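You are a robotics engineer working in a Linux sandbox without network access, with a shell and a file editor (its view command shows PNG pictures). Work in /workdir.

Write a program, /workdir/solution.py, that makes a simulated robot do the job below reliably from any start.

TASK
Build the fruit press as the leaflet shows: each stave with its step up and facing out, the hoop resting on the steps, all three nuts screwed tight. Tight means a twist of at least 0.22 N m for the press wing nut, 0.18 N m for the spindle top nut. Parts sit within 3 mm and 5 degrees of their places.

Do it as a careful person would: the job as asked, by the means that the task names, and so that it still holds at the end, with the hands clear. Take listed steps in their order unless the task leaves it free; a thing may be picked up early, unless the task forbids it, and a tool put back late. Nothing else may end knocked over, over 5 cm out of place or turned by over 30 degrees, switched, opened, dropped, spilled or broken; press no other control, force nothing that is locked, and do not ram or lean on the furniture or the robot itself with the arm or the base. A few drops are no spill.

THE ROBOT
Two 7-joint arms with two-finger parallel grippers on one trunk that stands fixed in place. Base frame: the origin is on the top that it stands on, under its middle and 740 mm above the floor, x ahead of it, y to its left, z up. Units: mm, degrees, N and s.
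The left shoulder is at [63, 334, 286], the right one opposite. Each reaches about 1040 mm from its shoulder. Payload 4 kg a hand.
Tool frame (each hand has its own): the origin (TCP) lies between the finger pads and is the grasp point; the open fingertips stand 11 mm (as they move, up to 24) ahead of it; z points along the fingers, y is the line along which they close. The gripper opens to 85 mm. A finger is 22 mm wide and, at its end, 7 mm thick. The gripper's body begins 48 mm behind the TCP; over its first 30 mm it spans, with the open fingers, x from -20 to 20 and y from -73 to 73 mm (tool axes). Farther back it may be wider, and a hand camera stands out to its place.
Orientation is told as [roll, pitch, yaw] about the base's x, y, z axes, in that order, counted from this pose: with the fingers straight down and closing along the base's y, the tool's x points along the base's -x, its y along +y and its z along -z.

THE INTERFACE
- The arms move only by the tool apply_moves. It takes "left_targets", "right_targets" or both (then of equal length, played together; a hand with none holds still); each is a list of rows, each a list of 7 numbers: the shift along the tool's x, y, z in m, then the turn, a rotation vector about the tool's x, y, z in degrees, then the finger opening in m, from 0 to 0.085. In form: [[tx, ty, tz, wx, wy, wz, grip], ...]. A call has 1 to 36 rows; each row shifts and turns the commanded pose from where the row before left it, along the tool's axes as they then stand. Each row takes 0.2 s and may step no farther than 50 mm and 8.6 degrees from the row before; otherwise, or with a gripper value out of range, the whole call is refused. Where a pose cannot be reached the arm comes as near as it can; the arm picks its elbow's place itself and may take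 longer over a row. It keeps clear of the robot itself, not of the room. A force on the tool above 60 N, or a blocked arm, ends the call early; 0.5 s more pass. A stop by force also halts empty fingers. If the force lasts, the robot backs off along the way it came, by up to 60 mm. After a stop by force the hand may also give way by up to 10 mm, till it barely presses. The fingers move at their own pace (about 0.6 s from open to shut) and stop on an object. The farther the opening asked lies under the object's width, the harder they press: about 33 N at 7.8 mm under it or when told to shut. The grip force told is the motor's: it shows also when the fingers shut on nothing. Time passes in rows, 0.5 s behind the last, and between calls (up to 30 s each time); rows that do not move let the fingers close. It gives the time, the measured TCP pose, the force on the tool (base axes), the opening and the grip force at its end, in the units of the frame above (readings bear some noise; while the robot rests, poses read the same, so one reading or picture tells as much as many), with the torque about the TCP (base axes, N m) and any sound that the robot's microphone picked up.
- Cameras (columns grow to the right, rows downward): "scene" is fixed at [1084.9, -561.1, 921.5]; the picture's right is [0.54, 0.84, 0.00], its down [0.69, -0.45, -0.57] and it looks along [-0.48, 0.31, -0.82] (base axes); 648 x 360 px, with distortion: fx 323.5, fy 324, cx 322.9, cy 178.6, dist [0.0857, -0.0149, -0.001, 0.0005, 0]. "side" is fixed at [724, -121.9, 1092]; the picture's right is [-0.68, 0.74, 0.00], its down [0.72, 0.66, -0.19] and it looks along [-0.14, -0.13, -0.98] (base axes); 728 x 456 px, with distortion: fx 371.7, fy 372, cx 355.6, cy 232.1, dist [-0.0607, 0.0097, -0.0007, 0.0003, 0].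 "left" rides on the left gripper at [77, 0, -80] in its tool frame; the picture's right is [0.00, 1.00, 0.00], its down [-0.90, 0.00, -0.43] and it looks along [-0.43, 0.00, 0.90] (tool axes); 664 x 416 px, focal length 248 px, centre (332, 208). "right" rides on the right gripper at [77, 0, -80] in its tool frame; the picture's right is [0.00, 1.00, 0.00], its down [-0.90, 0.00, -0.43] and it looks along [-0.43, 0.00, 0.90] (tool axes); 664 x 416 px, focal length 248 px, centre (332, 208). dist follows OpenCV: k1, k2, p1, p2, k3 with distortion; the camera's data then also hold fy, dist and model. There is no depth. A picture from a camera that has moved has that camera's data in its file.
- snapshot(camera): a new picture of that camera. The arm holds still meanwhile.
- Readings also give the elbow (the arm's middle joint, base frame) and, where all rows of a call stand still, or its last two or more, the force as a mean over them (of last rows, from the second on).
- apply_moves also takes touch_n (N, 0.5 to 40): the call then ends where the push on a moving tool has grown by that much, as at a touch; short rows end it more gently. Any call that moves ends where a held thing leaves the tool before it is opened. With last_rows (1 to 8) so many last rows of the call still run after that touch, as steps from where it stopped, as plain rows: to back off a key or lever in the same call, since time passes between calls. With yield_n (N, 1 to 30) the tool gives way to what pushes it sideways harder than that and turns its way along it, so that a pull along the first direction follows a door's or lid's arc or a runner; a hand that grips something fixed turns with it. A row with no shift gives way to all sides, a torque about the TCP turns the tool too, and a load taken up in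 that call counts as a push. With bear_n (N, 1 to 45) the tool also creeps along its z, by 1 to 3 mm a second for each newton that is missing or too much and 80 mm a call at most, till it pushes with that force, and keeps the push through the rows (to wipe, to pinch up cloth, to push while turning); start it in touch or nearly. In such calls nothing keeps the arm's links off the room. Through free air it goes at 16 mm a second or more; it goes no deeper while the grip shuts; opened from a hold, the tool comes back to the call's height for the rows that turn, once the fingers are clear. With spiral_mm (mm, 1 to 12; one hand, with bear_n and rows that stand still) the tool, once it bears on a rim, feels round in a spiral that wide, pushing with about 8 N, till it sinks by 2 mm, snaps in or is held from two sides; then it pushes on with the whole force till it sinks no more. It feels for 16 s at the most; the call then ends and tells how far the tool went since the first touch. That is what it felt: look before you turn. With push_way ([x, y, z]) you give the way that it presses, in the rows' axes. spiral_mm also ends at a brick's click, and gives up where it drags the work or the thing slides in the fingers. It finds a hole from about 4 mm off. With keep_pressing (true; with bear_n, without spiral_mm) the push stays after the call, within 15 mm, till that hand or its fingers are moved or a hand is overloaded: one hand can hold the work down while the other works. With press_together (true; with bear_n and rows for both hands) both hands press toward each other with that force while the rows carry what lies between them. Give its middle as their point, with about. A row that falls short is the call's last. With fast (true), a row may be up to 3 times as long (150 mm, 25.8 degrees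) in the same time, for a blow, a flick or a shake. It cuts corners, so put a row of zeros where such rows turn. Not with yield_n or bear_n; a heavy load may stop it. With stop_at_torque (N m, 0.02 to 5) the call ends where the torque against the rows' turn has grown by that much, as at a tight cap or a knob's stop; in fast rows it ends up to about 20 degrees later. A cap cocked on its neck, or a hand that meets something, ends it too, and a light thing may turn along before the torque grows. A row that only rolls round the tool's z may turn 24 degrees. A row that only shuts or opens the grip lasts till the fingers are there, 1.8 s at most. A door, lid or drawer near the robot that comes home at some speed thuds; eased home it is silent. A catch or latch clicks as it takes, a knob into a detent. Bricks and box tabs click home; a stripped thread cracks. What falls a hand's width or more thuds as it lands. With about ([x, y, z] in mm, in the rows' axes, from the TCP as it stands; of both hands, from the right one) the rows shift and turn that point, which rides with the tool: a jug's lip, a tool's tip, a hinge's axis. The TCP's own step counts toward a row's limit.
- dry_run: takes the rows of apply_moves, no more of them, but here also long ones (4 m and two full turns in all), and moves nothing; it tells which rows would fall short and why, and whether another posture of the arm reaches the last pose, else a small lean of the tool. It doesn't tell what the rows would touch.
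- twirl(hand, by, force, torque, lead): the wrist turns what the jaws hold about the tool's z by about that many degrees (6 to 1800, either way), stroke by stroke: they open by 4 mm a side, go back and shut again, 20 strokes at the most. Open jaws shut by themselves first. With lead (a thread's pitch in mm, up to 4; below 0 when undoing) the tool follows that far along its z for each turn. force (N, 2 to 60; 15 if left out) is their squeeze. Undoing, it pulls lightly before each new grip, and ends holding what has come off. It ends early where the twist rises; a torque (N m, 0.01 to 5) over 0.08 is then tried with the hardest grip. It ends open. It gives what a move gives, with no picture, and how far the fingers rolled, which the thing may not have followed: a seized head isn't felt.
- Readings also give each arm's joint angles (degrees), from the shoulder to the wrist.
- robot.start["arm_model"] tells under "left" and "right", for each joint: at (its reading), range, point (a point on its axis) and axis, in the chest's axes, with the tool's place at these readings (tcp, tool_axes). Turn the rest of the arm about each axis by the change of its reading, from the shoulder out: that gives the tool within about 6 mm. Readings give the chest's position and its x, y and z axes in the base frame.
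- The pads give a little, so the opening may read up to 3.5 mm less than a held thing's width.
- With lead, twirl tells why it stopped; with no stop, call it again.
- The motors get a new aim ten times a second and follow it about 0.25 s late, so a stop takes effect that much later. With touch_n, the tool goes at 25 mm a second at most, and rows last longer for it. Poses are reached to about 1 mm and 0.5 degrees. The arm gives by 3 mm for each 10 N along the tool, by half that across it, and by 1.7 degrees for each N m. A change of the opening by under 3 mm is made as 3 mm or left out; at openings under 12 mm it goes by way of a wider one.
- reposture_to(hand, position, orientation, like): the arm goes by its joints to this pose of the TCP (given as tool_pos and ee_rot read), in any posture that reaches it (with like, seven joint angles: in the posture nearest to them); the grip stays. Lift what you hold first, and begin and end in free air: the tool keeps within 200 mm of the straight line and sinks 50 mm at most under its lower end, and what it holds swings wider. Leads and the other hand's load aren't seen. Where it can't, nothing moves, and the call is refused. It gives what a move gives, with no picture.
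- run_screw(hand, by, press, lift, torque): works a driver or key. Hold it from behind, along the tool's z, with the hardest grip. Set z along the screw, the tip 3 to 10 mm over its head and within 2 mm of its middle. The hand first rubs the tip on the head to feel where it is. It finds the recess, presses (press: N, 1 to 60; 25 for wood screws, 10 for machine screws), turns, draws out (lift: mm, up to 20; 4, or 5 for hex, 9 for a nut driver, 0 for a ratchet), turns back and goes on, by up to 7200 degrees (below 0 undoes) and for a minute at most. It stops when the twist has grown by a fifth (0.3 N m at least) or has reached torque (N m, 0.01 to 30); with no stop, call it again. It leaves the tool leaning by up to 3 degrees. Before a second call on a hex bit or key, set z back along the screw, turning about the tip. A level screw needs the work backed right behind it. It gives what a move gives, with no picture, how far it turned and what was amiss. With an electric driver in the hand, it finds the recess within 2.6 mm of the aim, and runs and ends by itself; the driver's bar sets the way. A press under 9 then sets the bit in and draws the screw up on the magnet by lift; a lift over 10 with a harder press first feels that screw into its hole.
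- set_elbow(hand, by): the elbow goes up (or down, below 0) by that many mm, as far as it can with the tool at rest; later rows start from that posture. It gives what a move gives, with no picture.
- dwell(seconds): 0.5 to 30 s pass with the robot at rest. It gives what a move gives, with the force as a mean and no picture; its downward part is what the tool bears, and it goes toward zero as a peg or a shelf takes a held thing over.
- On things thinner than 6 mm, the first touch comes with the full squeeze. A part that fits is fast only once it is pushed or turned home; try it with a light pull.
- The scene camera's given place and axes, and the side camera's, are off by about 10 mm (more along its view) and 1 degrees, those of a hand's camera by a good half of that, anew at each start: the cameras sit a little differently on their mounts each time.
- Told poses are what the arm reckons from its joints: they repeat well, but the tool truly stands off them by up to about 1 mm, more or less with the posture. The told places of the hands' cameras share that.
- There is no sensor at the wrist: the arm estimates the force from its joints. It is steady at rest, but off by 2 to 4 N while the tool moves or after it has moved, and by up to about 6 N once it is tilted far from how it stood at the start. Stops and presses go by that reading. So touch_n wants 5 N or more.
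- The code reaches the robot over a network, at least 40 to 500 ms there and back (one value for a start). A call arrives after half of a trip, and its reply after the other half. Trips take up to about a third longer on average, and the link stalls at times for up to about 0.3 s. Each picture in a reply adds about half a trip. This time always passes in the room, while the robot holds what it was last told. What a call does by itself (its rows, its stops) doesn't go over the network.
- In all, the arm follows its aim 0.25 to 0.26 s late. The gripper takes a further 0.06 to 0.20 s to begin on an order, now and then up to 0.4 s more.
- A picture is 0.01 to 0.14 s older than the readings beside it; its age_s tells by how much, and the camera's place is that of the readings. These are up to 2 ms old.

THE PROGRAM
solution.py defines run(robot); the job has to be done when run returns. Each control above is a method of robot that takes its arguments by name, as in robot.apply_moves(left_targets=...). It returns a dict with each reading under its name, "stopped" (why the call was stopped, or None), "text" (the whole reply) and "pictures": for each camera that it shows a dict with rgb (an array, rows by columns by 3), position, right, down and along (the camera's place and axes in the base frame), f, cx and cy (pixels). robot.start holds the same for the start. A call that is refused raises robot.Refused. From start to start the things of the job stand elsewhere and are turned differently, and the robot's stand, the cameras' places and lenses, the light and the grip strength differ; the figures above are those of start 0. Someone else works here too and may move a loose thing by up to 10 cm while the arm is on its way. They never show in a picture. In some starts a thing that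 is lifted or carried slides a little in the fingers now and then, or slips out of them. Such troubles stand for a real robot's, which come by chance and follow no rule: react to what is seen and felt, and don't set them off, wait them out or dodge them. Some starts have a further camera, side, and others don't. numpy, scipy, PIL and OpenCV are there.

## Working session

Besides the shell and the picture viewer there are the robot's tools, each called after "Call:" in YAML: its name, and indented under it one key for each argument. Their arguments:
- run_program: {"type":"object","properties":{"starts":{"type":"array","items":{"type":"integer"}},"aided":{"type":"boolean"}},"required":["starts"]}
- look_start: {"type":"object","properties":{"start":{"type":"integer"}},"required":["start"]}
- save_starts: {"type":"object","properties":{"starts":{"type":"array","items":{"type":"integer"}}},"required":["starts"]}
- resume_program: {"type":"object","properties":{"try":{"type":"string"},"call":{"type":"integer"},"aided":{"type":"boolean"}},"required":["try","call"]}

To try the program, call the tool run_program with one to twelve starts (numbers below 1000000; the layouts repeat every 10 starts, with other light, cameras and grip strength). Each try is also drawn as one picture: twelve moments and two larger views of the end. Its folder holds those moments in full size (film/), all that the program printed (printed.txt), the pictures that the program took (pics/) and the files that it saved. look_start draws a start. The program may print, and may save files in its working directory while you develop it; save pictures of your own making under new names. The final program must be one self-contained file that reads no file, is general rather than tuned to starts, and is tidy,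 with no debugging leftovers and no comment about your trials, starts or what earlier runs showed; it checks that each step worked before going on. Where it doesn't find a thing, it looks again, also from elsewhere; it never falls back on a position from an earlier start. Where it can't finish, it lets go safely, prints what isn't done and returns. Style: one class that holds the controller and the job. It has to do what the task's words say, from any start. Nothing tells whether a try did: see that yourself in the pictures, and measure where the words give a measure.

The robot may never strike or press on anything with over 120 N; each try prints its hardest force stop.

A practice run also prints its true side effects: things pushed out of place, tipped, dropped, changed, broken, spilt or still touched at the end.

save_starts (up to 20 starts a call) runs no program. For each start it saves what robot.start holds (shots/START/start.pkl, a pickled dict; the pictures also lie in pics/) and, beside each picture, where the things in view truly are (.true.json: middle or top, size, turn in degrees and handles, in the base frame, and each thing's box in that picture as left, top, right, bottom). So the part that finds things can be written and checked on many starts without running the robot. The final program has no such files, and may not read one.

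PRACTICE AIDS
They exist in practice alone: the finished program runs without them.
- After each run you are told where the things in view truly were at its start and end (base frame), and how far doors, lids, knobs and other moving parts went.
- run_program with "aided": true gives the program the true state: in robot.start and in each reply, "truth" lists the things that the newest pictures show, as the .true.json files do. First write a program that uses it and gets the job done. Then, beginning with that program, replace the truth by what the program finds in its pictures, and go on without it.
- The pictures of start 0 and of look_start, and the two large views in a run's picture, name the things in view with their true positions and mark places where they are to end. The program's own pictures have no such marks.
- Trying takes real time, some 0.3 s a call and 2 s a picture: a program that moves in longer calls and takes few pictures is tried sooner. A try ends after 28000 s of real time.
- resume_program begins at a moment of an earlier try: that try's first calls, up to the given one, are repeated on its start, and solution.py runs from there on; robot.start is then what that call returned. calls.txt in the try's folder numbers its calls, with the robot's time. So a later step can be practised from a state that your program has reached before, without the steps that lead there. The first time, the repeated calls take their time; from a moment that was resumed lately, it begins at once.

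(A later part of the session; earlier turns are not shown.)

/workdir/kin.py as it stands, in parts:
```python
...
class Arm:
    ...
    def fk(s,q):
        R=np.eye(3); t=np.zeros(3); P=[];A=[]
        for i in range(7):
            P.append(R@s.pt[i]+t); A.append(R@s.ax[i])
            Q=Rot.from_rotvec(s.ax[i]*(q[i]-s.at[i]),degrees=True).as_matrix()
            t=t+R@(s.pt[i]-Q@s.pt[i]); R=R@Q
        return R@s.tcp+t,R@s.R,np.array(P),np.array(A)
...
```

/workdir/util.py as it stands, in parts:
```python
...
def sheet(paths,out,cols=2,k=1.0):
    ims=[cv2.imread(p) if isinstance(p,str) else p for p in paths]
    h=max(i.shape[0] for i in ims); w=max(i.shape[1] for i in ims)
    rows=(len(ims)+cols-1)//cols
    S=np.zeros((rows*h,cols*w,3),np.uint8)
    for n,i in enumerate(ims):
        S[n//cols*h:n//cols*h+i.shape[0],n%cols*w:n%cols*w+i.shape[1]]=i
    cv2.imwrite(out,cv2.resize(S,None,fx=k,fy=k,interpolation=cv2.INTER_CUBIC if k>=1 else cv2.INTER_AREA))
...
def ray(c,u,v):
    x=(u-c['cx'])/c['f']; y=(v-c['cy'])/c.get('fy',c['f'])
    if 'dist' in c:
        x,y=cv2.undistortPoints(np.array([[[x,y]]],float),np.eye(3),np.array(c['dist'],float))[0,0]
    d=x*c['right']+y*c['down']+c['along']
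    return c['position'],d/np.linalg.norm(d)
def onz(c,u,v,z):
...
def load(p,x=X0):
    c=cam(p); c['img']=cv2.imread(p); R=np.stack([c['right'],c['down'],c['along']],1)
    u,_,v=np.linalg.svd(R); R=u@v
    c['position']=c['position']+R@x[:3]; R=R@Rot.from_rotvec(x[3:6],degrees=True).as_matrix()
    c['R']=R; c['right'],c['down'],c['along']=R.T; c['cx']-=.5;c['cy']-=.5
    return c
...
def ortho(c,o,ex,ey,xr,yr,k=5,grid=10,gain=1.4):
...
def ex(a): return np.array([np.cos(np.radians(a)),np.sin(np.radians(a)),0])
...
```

View /workdir/v/a.png

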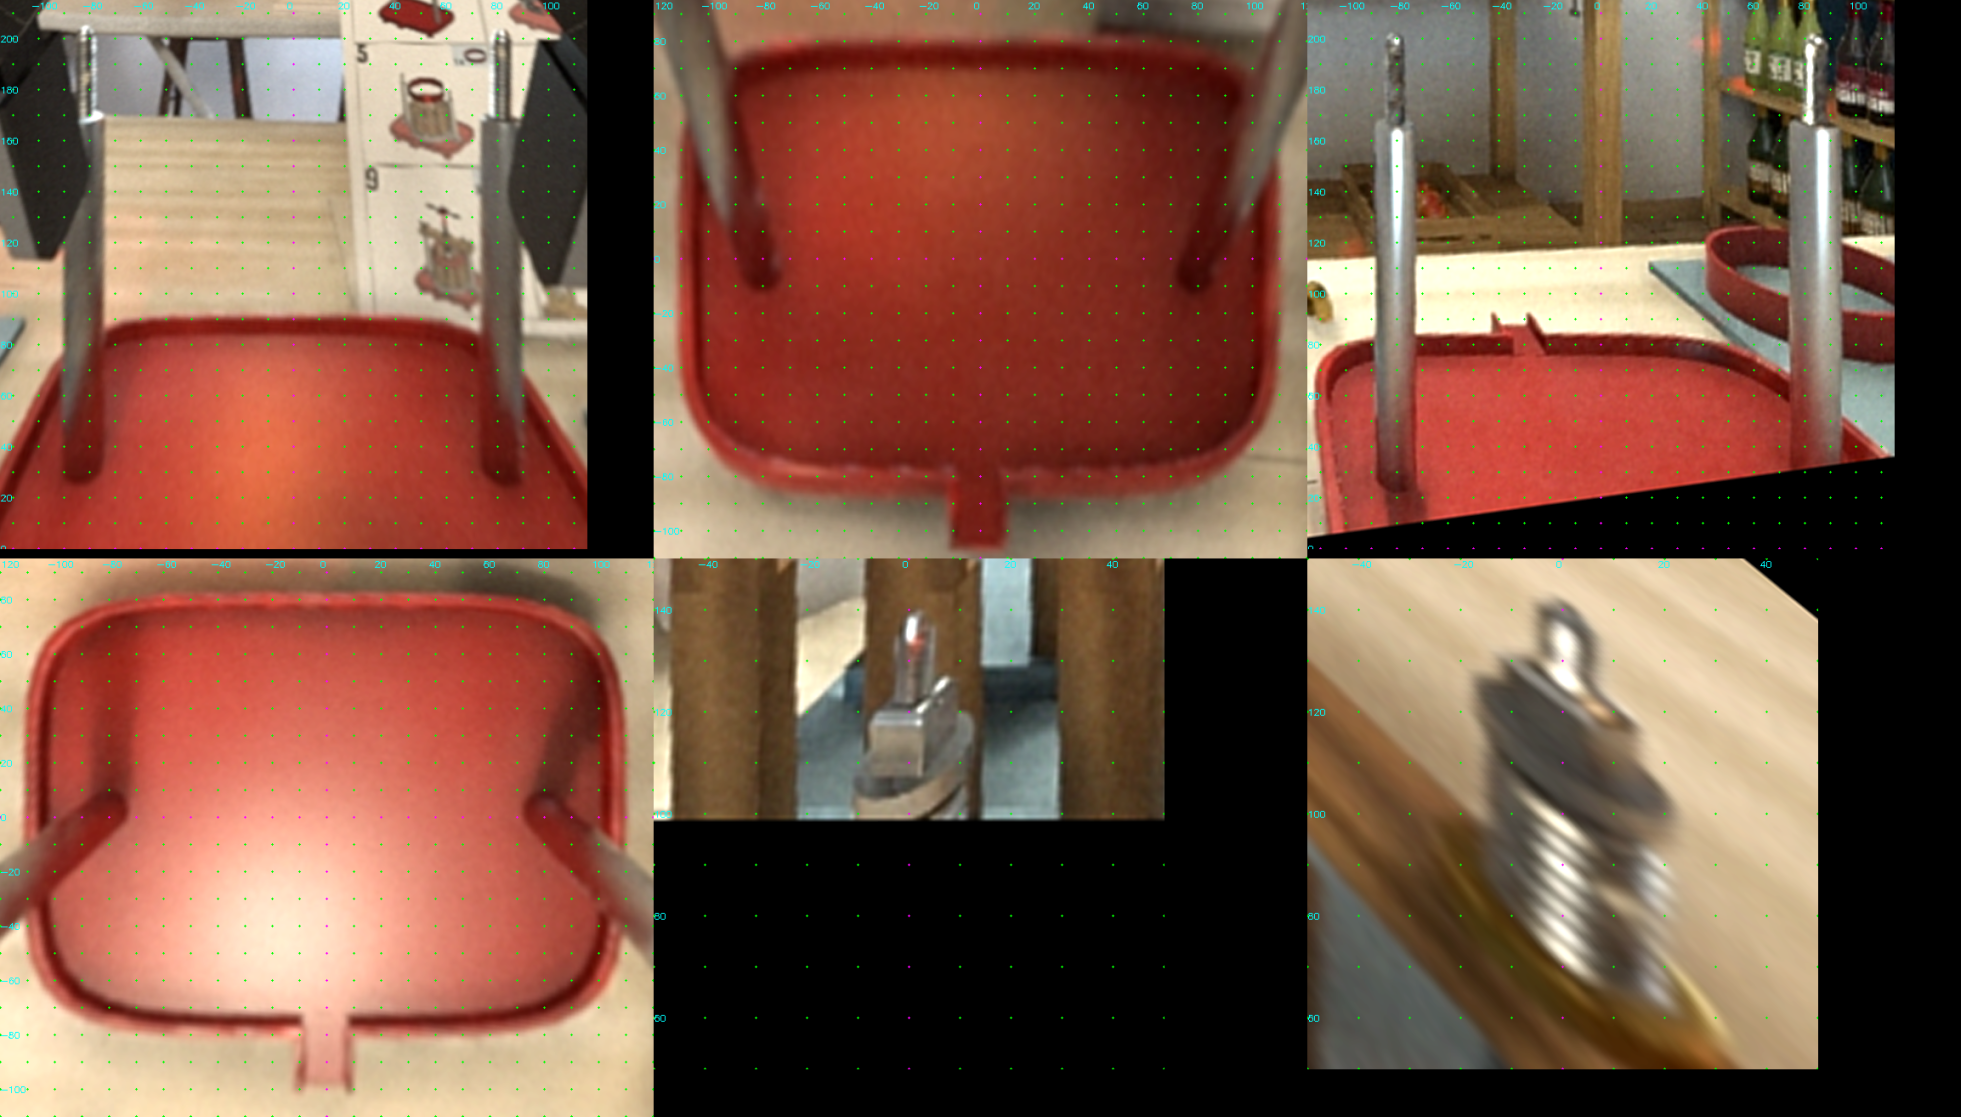

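```bash
cd /workdir; python3 -c "
from util import *
L=lambda i:load(f'runs/003_start0/r{i}.png')
s0=load('runs/004_start0/s0.png')
o=[458,-357,9]
ims=[ortho(c,o,ex(0),ex(90),(-35,35),(-35,35),6,gain=1.1) for c in [s0,L(5),L(1),L(3)]]
o=[178,-393,9]
ims+=[ortho(c,o,ex(0),ex(90),(-35,35),(-35,35),6,gain=1.5) for c in [L(1),L(6)]]
ims+=[ortho(L(23),[965,-372,22],ex(0),ex(90),(-35,35),(-35,35),6,gain=2.5),ortho(L(19),[965,-372,22],ex(0),ex(90),(-35,35),(-35,35),6,gain=2.5)]
sheet(ims,'v/a.png',4)
"
```

```text
(no output)
```

View /workdir/v/a.png

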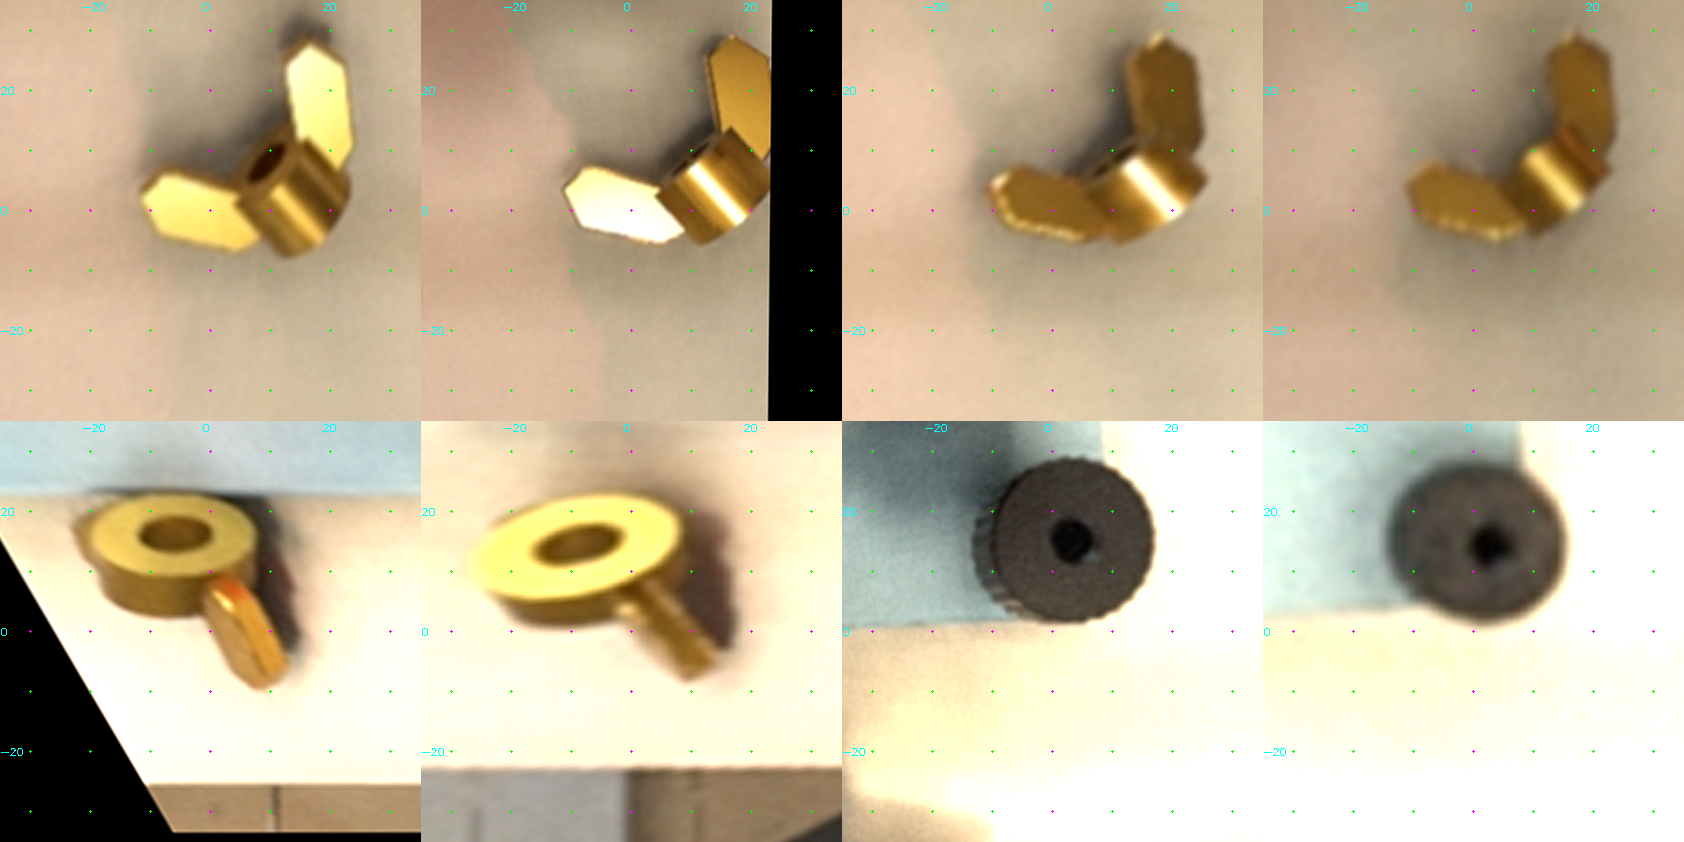

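```bash
cd /workdir
cat > t2.py <<'E'
import re,ast,pickle,numpy as np
from kin import *
np.set_printoptions(precision=0,suppress=True,linewidth=160)
st=pickle.load(open('shots/0/start.pkl','rb')); a=Arm(st,'right')
L=[]
for l in open('runs/003_start0/printed.txt'):
    if l.startswith('t ') and 'right' in l: L.append(np.array(ast.literal_eval(re.search(r'J (\[.*?\])',l).group(1))))
L=[a.at]+L
def track(q,p1,R1,W,pull=0):
    p0,R0,_,_=a.fk(q); w=Rot.from_matrix(R1@R0.T).as_rotvec(); n=30
    for i in range(1,n+1):
        p=p0+(p1-p0)*i/n; R=Rot.from_rotvec(w*i/n).as_matrix()@R0
        for k in range(2):
            pp,RR,P,A=a.fk(q); e=np.r_[(p-pp)/1000,Rot.from_matrix(R@RR.T).as_rotvec()]
            J=np.vstack([np.cross(A,pp-P).T/1000,A.T]); Ji=W[:,None]*J.T@np.linalg.inv(J*W@J.T+1e-6*np.eye(6))
            q=q+np.degrees(Ji@e)
    return q
for q0,q1 in zip(L,L[1:]):
    p,R,_,_=a.fk(q1); q=track(q0,p,R,np.ones(7)); print(q1,q,q1-q)
E
python3 t2.py
```

```text
[-10.  14.   9.  92.  -2.  74. -71.] [-11.  14.   8.  91.  -2.  74. -71.] [ 1. -0.  1.  0. -0.  0.  0.]
[  3.   6.   2. 117.  -0.  56. -90.] [  2.   6.   2. 117.  -0.  56. -90.] [ 0. -0.  0.  0. -0.  0.  0.]
[  6.  19.   1. 128.  -1.  33. -93.] [  5.  19.   1. 128.  -1.  33. -93.] [ 0. -0.  0.  0. -0.  0.  0.]
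[-32.  29. -27. 129. -32.  33. -55.] [-29.  28. -22. 129. -35.  35. -51.] [-4.  1. -5. -0.  4. -2. -4.]
[-21.  12. -20. 122.   6.  46. -48.] [-22.  13. -22. 122.   6.  46. -48.] [ 1. -0.  1.  0. -0. -0.  0.]
[-23.  11. -33. 114.   7.  57. -13.] [-21.  10. -31. 114.   7.  57. -13.] [-2.  0. -2. -0.  1.  0. -1.]
[-16.  33. -17. 130.  26.  21. -23.] [-16.  33. -17. 129.  27.  21. -24.] [ 1. -0.  1.  0. -1. -0.  1.]
[-33.  30. -37. 145.  62.  20. -61.] [-14.  26. -12. 146.  29.  11. -25.] [-19.   5. -25.  -1.  33.  10. -35.]
[-76.  16. -88. 122.  19.  58. -23.] [-76.  14. -87. 122.  17.  58. -20.] [ 0.  2. -2. -0.  2.  1. -3.]
[-24.  25. -59. 129.  33.  43. -58.] [-24.  25. -60. 129.  33.  43. -58.] [ 0. -0.  0.  0. -0. -0.  0.]
[ -6.  26. -60. 116.  28.  53. -69.] [ -6.  26. -60. 116.  28.  53. -69.] [ 0. -0.  0.  0. -0. -0.  0.]
[-15.  19. -68. 108.  19.  66. -60.] [-15.  19. -68. 108.  19.  65. -60.] [-0.  0. -0. -0.  0.  0. -0.]
[-13.  40. -86. 108.  42.  74.   4.] [-13.  40. -87. 108.  42.  74.   4.] [ 0. -0.  0.  0. -0. -0.  0.]
[ 20.  52. -62.  97.  48.  88.  -7.] [ 20.  53. -62.  97.  48.  89.  -8.] [ 0. -0.  1.  0. -0. -0.  0.]
[-19.  39. -86.  94.  39.  84.  19.] [-19.  39. -87.  94.  39.  85.  19.] [ 0. -0.  0.  0. -0. -0.  0.]
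[-15.  51. -78.  68.  49.  95.  39.] [-15.  51. -78.  68.  49.  95.  39.] [-0.  0. -0. -0.  0.  0. -0.]
[ -8.  46. -57.  59.  37.  91. -38.] [ -9.  46. -58.  59.  38.  91. -38.] [ 0. -0.  1.  0. -1. -0.  0.]
[ -14.   34.  -41.   73.   22.   80. -115.] [ -13.   33.  -39.   73.   21.   80. -115.] [-1.  0. -1. -0.  1.  0. -1.]
[-38.  44. -49.  85.   8.  63. -95.] [-38.  45. -50.  85.   8.  63. -95.] [ 0. -0.  0.  0. -0. -0.  0.]
[ -23.   33.  -41.   74.   21.   80. -107.] [ -23.   33.  -41.   74.   21.   80. -107.] [ 0. -0.  0.  0. -0. -0.  0.]
[-20.  54. -52.  58.  51.  61. -25.] [-20.  55. -53.  57.  52.  61. -26.] [ 0. -0.  1.  0. -1. -0.  0.]
[ -4.  60. -46.  59.  58.  56. -44.] [ -4.  59. -45.  59.  57.  55. -43.] [-0.  0. -1. -0.  1.  0. -0.]
[-18.  66. -45.  67.  63.  43. -38.] [-18.  66. -45.  67.  62.  42. -38.] [-0.  0. -0. -0.  0.  0. -0.]
[ -20.   73.  -36.   67.  131.   18. -100.] [ -20.   73.  -36.   67.  131.   18. -100.] [-0.  0. -0. -0. -0.  0.  0.]
[-18.  78. -36.  60. 132.  16. -99.] [-18.  78. -35.  60. 132.  16. -99.] [-0.  0. -0. -0. -0.  0.  0.]
[  18.   47.   44.   72.  134.  -51. -148.] [-27.  52. -51.  69.  51.  52. -27.] [  45.   -5.   95.    2.   83. -103. -121.]
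```

```bash
cd /workdir; mkdir -p src
cat > src/a_geometry.py <<'E'
"""Builds the fruit press: ring, staves, hoop, plunger, beam, wing nuts, turning bar, top nut.

Units are mm, degrees and N. Poses are 4 x 4 matrices in the robot's base frame.
"""
from itertools import combinations, product
from types import SimpleNamespace as Record

import cv2
import numpy as np
from scipy import ndimage
from scipy.optimize import least_squares
from scipy.spatial import ConvexHull
from scipy.spatial.transform import Rotation

X, Y, Z = np.eye(3)


# ---------------------------------------------------------------- poses

def unit(v):
    v = np.asarray(v, float)
    return v / np.maximum(np.linalg.norm(v, axis=-1, keepdims=True), 1e-12)


def shift(x=0.0, y=0.0, z=0.0):
    T = np.eye(4)
    T[:3, 3] = x, y, z
    return T


def turn(axis, angle=1.0):
    """Turn by the rotation vector axis * angle."""
    T = np.eye(4)
    T[:3, :3] = cv2.Rodrigues(np.radians(np.asarray(axis, float) * angle))[0]
    return T


def frame(origin, z, x):
    """Pose at origin with this z axis, and its x axis as near to x as can be."""
    T = shift(*origin)
    z = unit(z)
    y = unit(np.cross(z, x))
    T[:3, :3] = np.stack([np.cross(y, z), y, z], axis=1)
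    return T


def inverse(T):
    return np.linalg.inv(T)


def place(T, points):
    return np.asarray(points, float) @ T[:3, :3].T + T[:3, 3]


def about(point, T):
    """The turn T, made about a point."""
    return shift(*point) @ T @ shift(*-np.asarray(point, float))


def rotation_vector(R):
    return Rotation.from_matrix(R[:3, :3]).as_rotvec(degrees=True)


def heading(angle):
    return np.array([np.cos(np.radians(angle)), np.sin(np.radians(angle)), 0.0])


def bearing(v):
    return float(np.degrees(np.arctan2(v[1], v[0])))


def angle_between(a, b):
    return float(np.degrees(np.arccos(np.clip(unit(a) @ unit(b), -1, 1))))


def wrap(angle, period=360.0):
    return (angle + period / 2) % period - period / 2


def distance(a, b):
    return float(np.linalg.norm(np.asarray(a, float) - b))


def level(T):
    """The upright pose with the same origin and heading."""
    return shift(*T[:3, 3]) @ turn(Z, bearing(T[:3, 0]))


# ---------------------------------------------------------------- shapes
#
# A shape holds what a camera can see of a thing and what a hand can bump into:
#   edges   rows of point, direction and the normals of the two faces that meet there
#   cones   rows of two axis points and two radii, whose outlines depend on the view
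#   solids  convex pieces, each an array of corner points

def shape(edges=(), cones=(), solids=()):
    return Record(edges=np.reshape(edges, (-1, 4, 3)), cones=np.reshape(cones, (-1, 8)),
                  solids=[np.asarray(s, float) for s in solids], hulls=None)


def join(*shapes):
    return shape(np.concatenate([s.edges for s in shapes]), np.concatenate([s.cones for s in shapes]),
                 [solid for s in shapes for solid in s.solids])


def moved(s, T):
    edges = s.edges @ T[:3, :3].T
    edges[:, 0] += T[:3, 3]
    cones = np.c_[place(T, s.cones[:, :3]), place(T, s.cones[:, 3:6]), s.cones[:, 6:]]
    return shape(edges, cones, [place(T, solid) for solid in s.solids])


def bulk(s):
    """The shape without anything to match in a picture."""
    return shape(solids=s.solids)


def line(a, b, n1, n2, step):
    a, b = np.asarray(a, float), np.asarray(b, float)
    count = max(1, round(distance(a, b) / step))
    return [(a + (b - a) * (i + 0.5) / count, unit(b - a), n1, n2) for i in range(count)]


def rectangle(width, depth, x=0.0, y=0.0):
    return np.array([(-1, -1), (1, -1), (1, 1), (-1, 1)]) * (width / 2, depth / 2) + (x, y)


def circle(radius, count=24, x=0.0, y=0.0):
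    angles = np.linspace(0, 2 * np.pi, count, endpoint=False)
    return np.c_[x + radius * np.cos(angles), y + radius * np.sin(angles)]


def rim(outline, z, face=1, hole=False, step=3.0):
    """Edges round an anticlockwise outline on a face that looks up (1) or down (-1)."""
    edges = []
    for a, b in zip(outline, np.roll(outline, -1, axis=0)):
        side = unit([b[1] - a[1], a[0] - b[0], 0])
        edges += line([*a, z], [*b, z], face * Z, face * Z if hole else side, step)
    return shape(edges)


def prism(outline, z0, z1, step=3.0, foot=True):
    """A convex anticlockwise outline drawn up from z0 to z1."""
    outline = np.asarray(outline, float)
    sides = np.roll(outline, -1, axis=0) - outline
    normals = unit(np.c_[sides[:, 1], -sides[:, 0], np.zeros(len(sides))])
    edges = []
    for corner, n1, n2 in zip(outline, normals, np.roll(normals, 1, axis=0)):
        if n1 @ n2 < 0.85:
            edges += line([*corner, z0], [*corner, z1], n1, n2, step)
    body = shape(edges, solids=[[(*corner, z) for corner in outline for z in (z0, z1)]])
    ends = [(z1, 1), (z0, -1)] if foot else [(z1, 1)]
    return join(body, *[rim(outline, z, face, step=step) for z, face in ends])


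def box(width, depth, z0, z1, x=0.0, y=0.0, **options):
    return prism(rectangle(width, depth, x, y), z0, z1, **options)


def rod(r0, r1, z0, z1, ends=(1, -1), step=3.0):
    """A cylinder or cone on the z axis, with rims at the named ends (1 top, -1 foot)."""
    corners = [(*p, z) for r, z in ((r0, z0), (r1, z1)) for p in circle(r, 12 if r0 < 20 else 24)]
    body = shape(cones=[0, 0, z0, 0, 0, z1, r0, r1], solids=[corners])
    rims = [rim(circle(r, max(16, int(6.3 * r / step))), z, face, step=99)
            for r, z, face in ((r1, z1, 1), (r0, z0, -1)) if face in ends]
    return join(body, *rims)


def tube(inner, outer, z0, z1, step=3.0):
    count = int(6.3 * outer / step)
    sector = [(*(r * heading(a)[:2]), z) for r in (inner + 0.4, outer) for a in (-7.5, 7.5) for z in (z0, z1)]
    body = shape(cones=[0, 0, z0, 0, 0, z1, outer, outer],
                 solids=[place(turn(Z, a), sector) for a in range(0, 360, 15)])
    return join(body, *[rim(circle(r, count), z, face, hole=r == inner, step=99)
                        for r in (inner, outer) for z, face in ((z1, 1), (z0, -1))])


def hulls(s):
    """Face planes and bounding spheres of a shape's solids."""
    if s.hulls is None:
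        faces = [np.unique(ConvexHull(solid).equations.round(4), axis=0) for solid in s.solids]
        most = max(len(f) for f in faces)
        centres = np.array([solid.mean(axis=0) for solid in s.solids])
        s.hulls = Record(
            planes=np.array([np.vstack([f] + [f[:1]] * (most - len(f))) for f in faces]), centres=centres,
            radii=np.array([np.linalg.norm(solid - c, axis=1).max() for solid, c in zip(s.solids, centres)]))
    return s.hulls


def hidden(s, T, eye, points):
    """Which points the shape at pose T hides from the eye."""
    h, back = hulls(s), inverse(T)
    eye, points = place(back, eye), place(back, points)
    rays = points - eye
    along = np.clip((h.centres - eye) @ rays.T / (rays ** 2).sum(axis=1), 0, 1)
    gaps = np.linalg.norm(eye + along[..., None] * rays - h.centres[:, None], axis=2)
    solid, ray = np.nonzero(gaps < h.radii[:, None])
    planes = h.planes[solid]
    start = planes[..., :3] @ eye + planes[..., 3] + 0.3
    slope = np.einsum("nfk,nk->nf", planes[..., :3], rays[ray])
    slope[slope == 0] = 1e-9
    cut = -start / slope
    enter = np.where(slope < 0, cut, 0).max(axis=1, initial=0)
    leave = np.where(slope > 0, cut, 1).min(axis=1, initial=1)
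    result = np.zeros(len(points), bool)
    result[ray[enter < leave]] = True
    return result


def gap_to(s, T, balls, enough=40.0):
    """Least distance from balls (rows of centre and radius) to the shape at pose T."""
    h = hulls(s)
    centres = place(inverse(T), balls[:, :3])
    rough = np.linalg.norm(centres - h.centres[:, None], axis=2) - h.radii[:, None] - balls[:, 3]
    solid, ball = np.nonzero(rough < enough)
    planes = h.planes[solid]
    depth = (np.einsum("nfk,nk->nf", planes[..., :3], centres[ball]) + planes[..., 3]).max(axis=1, initial=-1e9)
    return float(np.maximum(depth - balls[ball, 3], rough[solid, ball]).min(initial=enough))


def visible_edges(s, T, eye, others=()):
    """Points and directions, in the shape's frame, of the edges and outlines that the eye sees."""
    local = place(inverse(T), eye)
    facing = (np.einsum("nfk,nk->nf", s.edges[:, 2:], unit(local - s.edges[:, 0])) > 0.03).any(axis=1)
    points, ways = [s.edges[facing, 0]], [s.edges[facing, 1]]
    for cone in s.cones:
        a, b, ra, rb = cone[:3], cone[3:6], cone[6], cone[7]
        axis, length = unit(b - a), distance(a, b)
        height = (local - a) @ axis
        out = local - a - height * axis
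        cos = (ra + (rb - ra) * height / length) / max(np.linalg.norm(out), 1e-6)
        if abs(cos) < 0.97:
            count = max(2, int(length / 2.5))
            for side in (1, -1):
                radial = cos * unit(out) + side * np.sqrt(1 - cos ** 2) * np.cross(axis, unit(out))
                way = b - a + (rb - ra) * radial
                points.append(a + ra * radial + np.outer((np.arange(count) + 0.5) / count, way))
                ways.append(np.tile(unit(way), (count, 1)))
    points, ways = np.concatenate(points), np.concatenate(ways)
    for other, pose in [(s, T), *others]:
        keep = ~hidden(other, pose, eye, place(T, points))
        points, ways = points[keep], ways[keep]
    return points, ways

E
cat > src/c_vision.py <<'E'

# ---------------------------------------------------------------- pictures
#
# A view holds a picture, its camera's pose (x right, y down, z along the view),
# its lens, and a mask of the pixels that the robot's own fingers leave free.

def make_view(picture, mount=np.eye(4)):
    rgb = picture["rgb"]
    told = frame(picture["position"], picture["along"], picture["right"])
    lab = cv2.cvtColor(rgb.astype(np.float32) / 255, cv2.COLOR_RGB2Lab)
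    return Record(rgb=rgb, lab=cv2.GaussianBlur(lab, (0, 0), 0.6), told=told, pose=told @ mount,
                  focal=np.array([picture["f"], picture.get("fy", picture["f"])]),
                  centre=np.array([picture["cx"], picture["cy"]]) - 0.5,
                  dist=np.asarray(picture.get("dist", np.zeros(5)), float),
                  free=np.ones(rgb.shape[:2], np.uint8), slopes={}, maps=None)


def project(view, points):
    local = place(inverse(view.pose), points)
    flat = local[..., :2] / np.maximum(local[..., 2:], 1.0)
    if view.dist.any():
        r2 = np.minimum((flat ** 2).sum(axis=-1, keepdims=True), 2.0)
        flat = flat * (1 + view.dist[0] * r2 + view.dist[1] * r2 ** 2)
    return np.where(local[..., 2:] > 1, flat * view.focal + view.centre, -1e4)


def sample(image, pixels, smooth=cv2.INTER_LINEAR):
    """The image at these pixels, zero outside."""
    flat = pixels.reshape(-1, 2).astype(np.float32)
    padded = np.zeros((len(flat) // 1024 + 1, 1024, 2), np.float32)
    padded.reshape(-1, 2)[:len(flat)] = np.clip(flat, -100, 5000)
    values = cv2.remap(image, padded, None, smooth)
    return values.reshape(-1, *image.shape[2:])[:len(flat)].reshape(pixels.shape[:-1] + image.shape[2:])


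def in_sight(view, pixels, border=3):
    size = np.array(view.free.shape[::-1])
    inside = ((pixels > border) & (pixels < size - 1 - border)).all(axis=-1)
    return inside & (sample(view.free, pixels, cv2.INTER_NEAREST) > 0)


def edge_pixels(view, points, ways):
    """Pixels of edge points, and the normals of the edges there."""
    pixels = project(view, points)
    along = unit(project(view, points + 0.2 * ways) - pixels)
    return pixels, np.stack([-along[..., 1], along[..., 0]], axis=-1)


def find_edges(view, pixels, normals, reach):
    """Offset along each normal to the likeliest edge within reach pixels, and its contrast."""
    steps = np.arange(-2 * np.ceil(reach) - 3, 2 * np.ceil(reach) + 4) / 2
    along = np.stack([normals[:, 1], -normals[:, 0]], axis=1)
    scan = pixels[:, None] + steps[:, None] * normals[:, None]
    profile = sum(sample(view.lab, scan + k * along[:, None], cv2.INTER_CUBIC) for k in (-1, 0, 1)) / 3
    slope = np.linalg.norm(profile[:, 2:] - profile[:, :-2], axis=2)
    before, middle, after = slope[:, :-2], slope[:, 1:-1], slope[:, 2:]
    steps = steps[2:-2]
    peak = (middle >= before) & (middle > after) & in_sight(view, scan[:, 2:-2])
    merit = np.where(peak, np.sqrt(middle) * np.exp(-(steps / reach) ** 2), 0)
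    best = np.arange(len(pixels)), merit.argmax(axis=1)
    a, b, c = before[best], middle[best], after[best]
    offset = steps[best[1]] + 0.25 * np.clip((c - a) / np.maximum(2 * b - a - c, 1e-6), -1, 1)
    return offset, np.where(merit[best] > 0, b, 0)


def fit(s, T, views, spread, reaches=(8, 5, 3, 2, 1.5, 1.5), others=(), axes=None):
    """Move the shape from pose T till its edges lie on those in the views.

    spread is how far the pose may be off, along and about the axes of the pose `axes`
    (by default the shape's own); 0 holds that freedom fixed. The result has the pose, the
    share of its edge points that found an edge, and their number.
    """
    spread = np.asarray(spread, float)
    axes = T if axes is None else axes
    grip = inverse(axes) @ T
    x = np.zeros(6)

    def pose(x):
        return axes @ shift(*x[:3] * spread[:3]) @ turn(x[3:] * spread[3:]) @ grip

    share, count = 0.0, 0
    for reach in reaches:
        now, slopes, offsets, contrasts = pose(x), [], [], []
        nudged = [pose(x + 1e-3 * e) for e in np.eye(6)]
        for view in views:
            points, ways = visible_edges(s, now, view.pose[:3, 3], others)
            pixels, normals = edge_pixels(view, place(now, points), ways @ now[:3, :3].T)
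            seen = in_sight(view, pixels)
            points, pixels, normals = points[seen], pixels[seen], normals[seen]
            offset, contrast = find_edges(view, pixels, normals, reach)
            slopes.append(np.stack([((project(view, place(n, points)) - pixels) * normals).sum(axis=1) / 1e-3
                                    for n in nudged], axis=1))
            offsets.append(offset)
            contrasts.append(contrast)
        slope, offset, contrast = map(np.concatenate, (slopes, offsets, contrasts))
        count = len(offset)
        if count < 8:
            return Record(pose=T, share=0.0, count=count)
        trust = contrast ** 2 / (contrast ** 2 + 3.0 ** 2)
        step = np.zeros(6)
        for scale in (0.6, 0.4, 0.3, 0.3):
            weight = trust / (1 + ((offset - slope @ step) / (scale * reach)) ** 2) ** 2
            normal = slope.T * weight @ slope + np.eye(6)
            step = np.linalg.solve(normal, slope.T @ (weight * offset) - x)
        x = x + step
        share = float(np.mean(trust * np.exp(-((offset - slope @ step) / 0.8) ** 2)))
    return Record(pose=pose(x), share=share, count=count)


def slope_map(view, blur):
    """Per pixel, the products of the colour slopes, scaled so that a clear edge counts 1."""
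    if blur not in view.slopes:
        gx, gy = (cv2.Sobel(view.lab, cv2.CV_32F, *d, scale=0.125) for d in ((1, 0), (0, 1)))
        xx, xy, yy = ((a * b).sum(axis=2) for a, b in ((gx, gx), (gx, gy), (gy, gy)))
        products = np.dstack([xx - yy, 2 * xy]) * (view.free / (xx + yy + 3.0 ** 2))[..., None]
        view.slopes[blur] = cv2.GaussianBlur(products.astype(np.float32), (0, 0), blur) * np.float32(1 + 0.6 * blur)
    return view.slopes[blur]


def sweep(s, poses, shifts, views, blur, others=(), most=200):
    """Score each pose at each shift by how well the shape's edges run along those in the views."""
    scores = np.zeros((len(poses), len(shifts)))
    for i, T in enumerate(poses):
        total = 1e-6
        for view in views:
            points, ways = visible_edges(s, T, view.pose[:3, 3], others)
            if not len(points):
                continue
            pick = np.linspace(0, len(points) - 1, min(most, len(points))).astype(int)
            points = place(T, points[pick])
            _, n = edge_pixels(view, points, ways[pick] @ T[:3, :3].T)
            pixels = project(view, points + shifts[:, None])
            doubled = np.c_[n[:, 0] ** 2 - n[:, 1] ** 2, 2 * n[:, 0] * n[:, 1]]
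            scores[i] += (sample(slope_map(view, blur), pixels) * doubled).sum(axis=(1, 2))
            total = total + in_sight(view, pixels).sum(axis=1) + 0.15 * len(points)
        scores[i] /= total
    return scores


def grid(radius, step, heights=(0,)):
    ticks = np.arange(-(radius // step), radius // step + 1) * step
    return np.array([p for p in product(ticks, ticks, heights) if np.hypot(*p[:2]) <= radius], float)

E
cat > src/b_parts.py <<'E'

# ---------------------------------------------------------------- the parts
#
# Each part's frame has z up as it stands in the finished press, with the origin in its foot.
# The base's x runs from post to post and its spout points along -y.

MAT_TOP = 8.0
PAN_FLOOR = 28.0
POST_X, POST_SHOULDER, POST_TOP = 82.0, 167.0, 203.0
RING_HEIGHT, SLOT_RADIUS = 17.0, 50.0
SLOT_ANGLES = tuple(range(18, 360, 36))
STAVE_HEIGHT, STAVE_STEP = 102.0, 88.0
HOOP_RADIUS, HOOP_HEIGHT = 54.5, 26.0
PLUNGER_HEIGHT = 92.0
BEAM_HEIGHT, SQUARE_FOOT, SQUARE_TOP, SPINDLE_TOP = 20.0, 62.0, 73.0, 92.0
BAR_HEIGHT = 12.0
TOP_NUT_RADIUS, TOP_NUT_HEIGHT = 13.5, 12.0


def slot_pose(angle):
    """A stave's pose in the ring's slot at this angle: its step looks along its own -y."""
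    return turn(Z, angle + 90) @ shift(0, -SLOT_RADIUS)


def make_base(a=111.5, b=82.0, power=4.5, wall=4.0, top=37.0, low=22.0, post_x=POST_X, r=8.0, shoulder=POST_SHOULDER,
              stud=4.0, cone=197.0):
    def oval(a, b):
        c = circle(1, 720)
        points = c * (a, b) / (np.abs(c) ** power).sum(axis=1, keepdims=True) ** (1 / power)
        return points[::10]

    pan = join(prism(oval(a, b), low, top, step=5), rim(oval(a - wall, b - wall), top, hole=True, step=5))
    at_spout = (np.abs(pan.edges[:, 0, 0]) < 12) & (pan.edges[:, 0, 1] < 0)
    walls = [[(*p, z) for p in (*oval(a, b)[[i, (i + 3) % 72]], *oval(a - wall, b - wall)[[i, (i + 3) % 72]])
              for z in (0, top)] for i in range(0, 72, 3)]
    floor = [(*p, z) for p in oval(a - wall, b - wall)[::3] for z in (0, PAN_FLOOR)]
    post = join(rod(r, r, PAN_FLOOR, shoulder, ends=(1,)), rod(stud, stud, shoulder, cone, ends=()),
                rod(stud, 2.0, cone, POST_TOP, ends=()))
    return join(shape(pan.edges[~at_spout], solids=walls + [floor]), box(20, 22, low + 2, top - 2, y=-b - 10.5),
                moved(post, shift(post_x)), moved(post, shift(-post_x)))


def make_ring(inner=40.0, outer=61.2, top=RING_HEIGHT, slot_w=24.0, slot_d=12.0, slot_r=SLOT_RADIUS, ear_w=27.0,
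              ear_end=95.5, ear_top=8.0, hole=8.8, hole_x=POST_X):
    slots = [moved(rim(rectangle(slot_w, slot_d, y=-slot_r), top, hole=True), turn(Z, a + 90)) for a in SLOT_ANGLES]
    ear = join(box(ear_end - 58, ear_w, 0, ear_top, x=(ear_end + 58) / 2),
               rim(circle(hole, 20, hole_x), ear_top, hole=True))
    return join(tube(inner, outer, 0, top), ear, moved(ear, turn(Z, 180)), *slots)


def make_stave(w=24.0, d=12.0, step=STAVE_STEP, top=STAVE_HEIGHT, tongue=6.0):
    return join(box(w, d, 0, step), box(w, tongue, step, top, y=(d - tongue) / 2))


def make_hoop(inner=53.0, outer=56.0, top=HOOP_HEIGHT):
    return tube(inner, outer, 0, top)


def make_plunger(r=39.5, disc=14.0, stem=13.0, neck=84.0, cap=14.0, top=PLUNGER_HEIGHT):
    return join(rod(r, r, 0, disc), rod(stem, stem, disc, neck, ends=()), rod(cap, cap, neck, top))


def make_beam(length=196.0, width=28.0, top=BEAM_HEIGHT, hole=4.7, collar=14.0, collar_top=25.0, r=9.0, foot=-37.0,
              square_foot=SQUARE_FOOT, square=11.0, square_top=SQUARE_TOP, stud=3.8, tip=SPINDLE_TOP):
    holes = [rim(circle(hole, 16, x), top, hole=True) for x in (POST_X, -POST_X)]
    return join(box(length, width, 0, top), *holes, rod(collar, collar, top, collar_top, ends=(1,)),
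                rod(r, r, collar_top, square_foot, ends=(1,)), rod(r, r, foot, 0, ends=(-1,)),
                box(square, square, square_foot, square_top), rod(stud, stud, square_top, tip - 4, ends=()),
                rod(stud, 1.8, tip - 4, tip, ends=()))


def make_bar(hub=28.0, top=BAR_HEIGHT, hole=11.6, r=3.0, grip=6.0, neck=36.0, end=65.0):
    arm = join(rod(r, r, hub / 2, neck, ends=()), rod(grip, grip, neck, end - 3, ends=(-1,)),
               rod(grip, grip - 2.5, end - 3, end, ends=(1,)))
    holes = [rim(rectangle(hole, hole), z, face, hole=True, step=2) for z, face in ((top, 1), (0, -1))]
    return join(box(hub, hub, 0, top, step=2), *holes,
                *[moved(arm, shift(z=top / 2) @ turn(Y, a)) for a in (90, -90)])


def make_wing_nut(r=9.0, top=11.0, hole=3.8, thick=4.0, r1=12.5, z1=3.7, r2=21.0, z2=14.0, r3=19.5, z3=20.5, r4=13.0,
                  z4=21.0, z0=2.0, r5=8.0):
    outline = [(r5, z0), (r1, z1), (r2, z2), (r3, z3), (r4, z4), (r5, top)]
    wing = moved(prism(outline, -thick / 2, thick / 2, step=1.5), turn(X, 90))
    holes = [rim(circle(hole, 16), z, face, hole=True) for z, face in ((top, 1), (0, -1))]
    return join(rod(r, r, 0, top, step=1.5), *holes, wing, moved(wing, turn(Z, 180)))


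def make_top_nut(r=TOP_NUT_RADIUS, top=TOP_NUT_HEIGHT, hole=3.5):
    holes = [rim(circle(hole, 16), z, face, hole=True) for z, face in ((top, 1), (0, -1))]
    return join(rod(r, r, 0, top, step=1.5), *holes)


def make_rack(w=272.0, y0=-142.0, y1=138.0, rail_w=250.0, rail_d=22.0, rail_top=24.0, peg_x=110.0, peg_y=-110.0,
              peg_top=18.0, peg=3.2, block=24.0, rest_x=58.0, rest_w=12.0, rest_d=44.0, rest_top=54.0):
    """The rack's frame lies on the table amid its ten slots; the stave steps look along -y."""
    rails = [box(rail_w, rail_d, MAT_TOP, rail_top, y=y, step=6) for y in (35, -35)]
    pegs = [moved(rod(peg, peg, MAT_TOP, peg_top, ends=(1,)), shift(x, peg_y)) for x in (peg_x, -peg_x)]
    rests = [box(rest_w, rest_d, MAT_TOP, rest_top, x=x, y=107, step=6) for x in (rest_x, -rest_x)]
    return join(box(w, y1 - y0, 0, MAT_TOP, y=(y0 + y1) / 2, step=6), *rails, *pegs, *rests,
                box(block, block, MAT_TOP, 18, y=-110))


RACK_SLOTS = [shift(x, y, MAT_TOP) for x in range(-104, 105, 52) for y in (-35, 35)]
RACK_BEAM = shift(0, 107, 48)
E
cat > dev.py <<'E'
"""offline helpers on top of the src pieces"""
import glob, json, inspect, pickle, time
for f in sorted(glob.glob('/workdir/src/[a-d]_*.py')): exec(compile(open(f).read(),f,'exec'))
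from util import sheet
np.set_printoptions(precision=2,suppress=True,linewidth=170)
MR=shift(-2.9,3.15,-3.25)@turn([0.04,0.6,0.55]); ML=shift(2.1,-1.43,-1.29)@turn([0.55,-0.64,-0.22])
def V(p,M=np.eye(4),gap=85):
    d=json.load(open(p.replace('.png','.json'))); d['rgb']=np.ascontiguousarray(cv2.imread(p)[:,:,::-1])
    v=make_view(d,M); v.name=p; v.state=d.get('state')
    if 'dist' not in d and gap is not None:
        if 'mask_fingers' in globals(): mask_fingers(v,gap)
        else:
            for sx in (0,1):
                P=np.array([(248,245),(222,245),(170,305),(70,335),(0,400),(0,416),(332,416),(332,385),(230,385),(232,330),(252,290)])
                if sx: P[:,0]=664-P[:,0]+4
                cv2.fillPoly(v.free,[P],0)
    return v
def show(T): return f'{T[:3,3]} rpy {Rotation.from_matrix(T[:3,:3]).as_euler("xyz",degrees=True)}'
def draw(v,items,k=3,crop=True,others=(),gain=1.3,size=None):
    im=cv2.resize(np.clip(v.rgb[:,:,::-1]*gain,0,255).astype('u1'),None,fx=k,fy=k,interpolation=cv2.INTER_CUBIC); allp=[]
    for s,T in items:
        p,w=visible_edges(s,T,v.pose[:3,3],others); px=project(v,place(T,p)); px=px[in_sight(v,px)]; allp.append(px)
        for q in px: cv2.circle(im,tuple(np.round(((q+.5)*k-.5)*16).astype(int)),14,(0,255,0),-1,cv2.LINE_AA,4)
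    allp=np.concatenate(allp)
    if crop and len(allp):
        a=np.maximum(allp.min(0)-8,0)*k; b=(allp.max(0)+8)*k; im=im[int(a[1]):int(b[1]),int(a[0]):int(b[0])]
    if size: f=size/max(im.shape[:2]); im=cv2.resize(im,None,fx=f,fy=f,interpolation=cv2.INTER_AREA if f<1 else cv2.INTER_CUBIC)
    return im
def fitdims(make,names,groups,spread=(5,5,0,0,0,5),rounds=(3,2,1.5,1.5,1.5),**fixed):
    """groups: list of [pose, views, others]; fits dimension parameters by coordinate search on edge agreement"""
    P={n:p.default for n,p in inspect.signature(make).parameters.items()}; P.update(fixed)
    def score(P,sig):
        s=make(**P); t=0;n=0
        for T,views,others in groups:
            for v in views:
                p,w=visible_edges(s,T,v.pose[:3,3],others); px,nr=edge_pixels(v,place(T,p),w@T[:3,:3].T); k=in_sight(v,px)
                if k.sum()<1: continue
                o,c=find_edges(v,px[k],nr[k],2.5*sig); t+=(c**2/(c**2+16)*np.exp(-(o/sig)**2)).sum(); n+=k.sum()
        return t/n
    for step,sig in [(1.5,1.5),(.7,1),(.3,.7),(.15,.6)]:
        for g in groups: r=fit(make(**P),g[0],g[1],spread,(4,3,2,1.5),g[2]); g[0]=r.pose
        for n in names:
            best=score(P,sig)
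            for d in (step,-step):
                while True:
                    Q=dict(P); Q[n]+=d; sc=score(Q,sig)
                    if sc>best: best=sc;P=Q
                    else: break
    print({n:round(P[n],2) for n in names},'score',round(best,3))
    for g in groups: print('  ',show(g[0]))
    return P
E
cat > t3.py <<'E'
from dev import *
R=lambda *ii:[V(f'runs/003_start0/r{i}.png',MR) for i in ii]
ims=[]
def go(make,names,T,views,spread=(5,5,0,0,0,5),others=(),n=2,**kw):
    t=time.time(); r=fit(make(**kw),T,views,spread,others=others); print(make.__name__,show(r.pose),r.share,r.count,time.time()-t)
    g=[[r.pose,views,others]]; P=fitdims(make,names,g,spread,**kw)
    for v in views[:n]: ims.append(draw(v,[(make(**P),g[0][0])],4,size=480))
go(make_base,['a','b','power','wall','top','low','post_x','r','shoulder','stud','cone'],shift(558,-175.5)@turn(Z,5),R(17,14,15,16,18,13,4))
go(make_ring,['inner','outer','top','slot_w','slot_d','slot_r','ear_w','ear_end','ear_top','hole','hole_x'],shift(828,-163,8)@turn(Z,3),R(20,21,19,24,17)+[V('runs/002_start0/leaf_all.png',MR)])
go(make_hoop,['inner','outer'],shift(776,-316,8),R(20,19,17))
go(make_plunger,['r','disc','stem','neck','cap','top'],shift(931,-268,8),R(20,21,19)+[V('runs/002_start0/leaf_all.png',MR)])
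go(make_top_nut,['r','top','hole'],shift(967,-357,8),R(23,22,20,19,24))
go(make_bar,['hub','hole','r','grip','neck','end'],shift(265,-335,18),R(1,0))
sheet(ims,'v/a.png',4)
E
time python3 t3.py
```

```text
make_base [ 557.45 -175.1     0.  ] rpy [0.   0.   4.68] 0.4317187080204944 3659 0.33167290687561035
{'a': 111.5, 'b': 82.0, 'power': 4.95, 'wall': 5.0, 'top': 37.9, 'low': 25.65, 'post_x': 82.3, 'r': 7.7, 'shoulder': 167.3, 'stud': 3.7, 'cone': 198.9} score 0.391
   [ 557.53 -175.52    0.  ] rpy [0.   0.   4.73]
make_ring [ 827.28 -163.36    8.  ] rpy [0.   0.   2.95] 0.44785054697996807 3711 0.22567176818847656
{'inner': 40.0, 'outer': 63.0, 'top': 17.3, 'slot_w': 23.7, 'slot_d': 11.6, 'slot_r': 49.85, 'ear_w': 27.0, 'ear_end': 95.1, 'ear_top': 9.65, 'hole': 8.65, 'hole_x': 81.7} score 0.462
   [ 827.21 -163.55    8.  ] rpy [0.   0.   2.93]
make_hoop [ 776.09 -317.01    8.  ] rpy [0.   0.   0.01] 0.38894616615040933 600 0.0613558292388916
{'inner': 51.8, 'outer': 55.45} score 0.549
   [ 774.9  -316.62    8.  ] rpy [0.   0.   0.02]
make_plunger [ 931.03 -268.12    8.  ] rpy [0. 0. 0.] 0.36551208624346154 750 0.06920695304870605
{'r': 39.35, 'disc': 15.65, 'stem': 12.3, 'neck': 89.35, 'cap': 12.35, 'top': 92.7} score 0.418
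   [ 930.51 -268.29    8.  ] rpy [0.   0.   0.03]
make_top_nut [ 969.77 -356.97    8.  ] rpy [ 0.  0. -0.] 0.3206944766686853 521 0.06957554817199707
{'r': 13.5, 'top': 12.85, 'hole': 3.8} score 0.243
   [ 969.46 -356.98    8.  ] rpy [ 0.  0. -0.]
make_bar [ 265.03 -334.46   18.  ] rpy [ 0.   0.  -0.1] 0.4670439724599935 483 0.0467529296875
{'hub': 26.35, 'hole': 10.8, 'r': 3.0, 'grip': 5.85, 'neck': 39.1, 'end': 64.85} score 0.465
   [ 264.54 -334.61   18.  ] rpy [ 0.    0.   -0.11]
real	0m25.654s
user	0m25.285s
sys	0m0.287s
```

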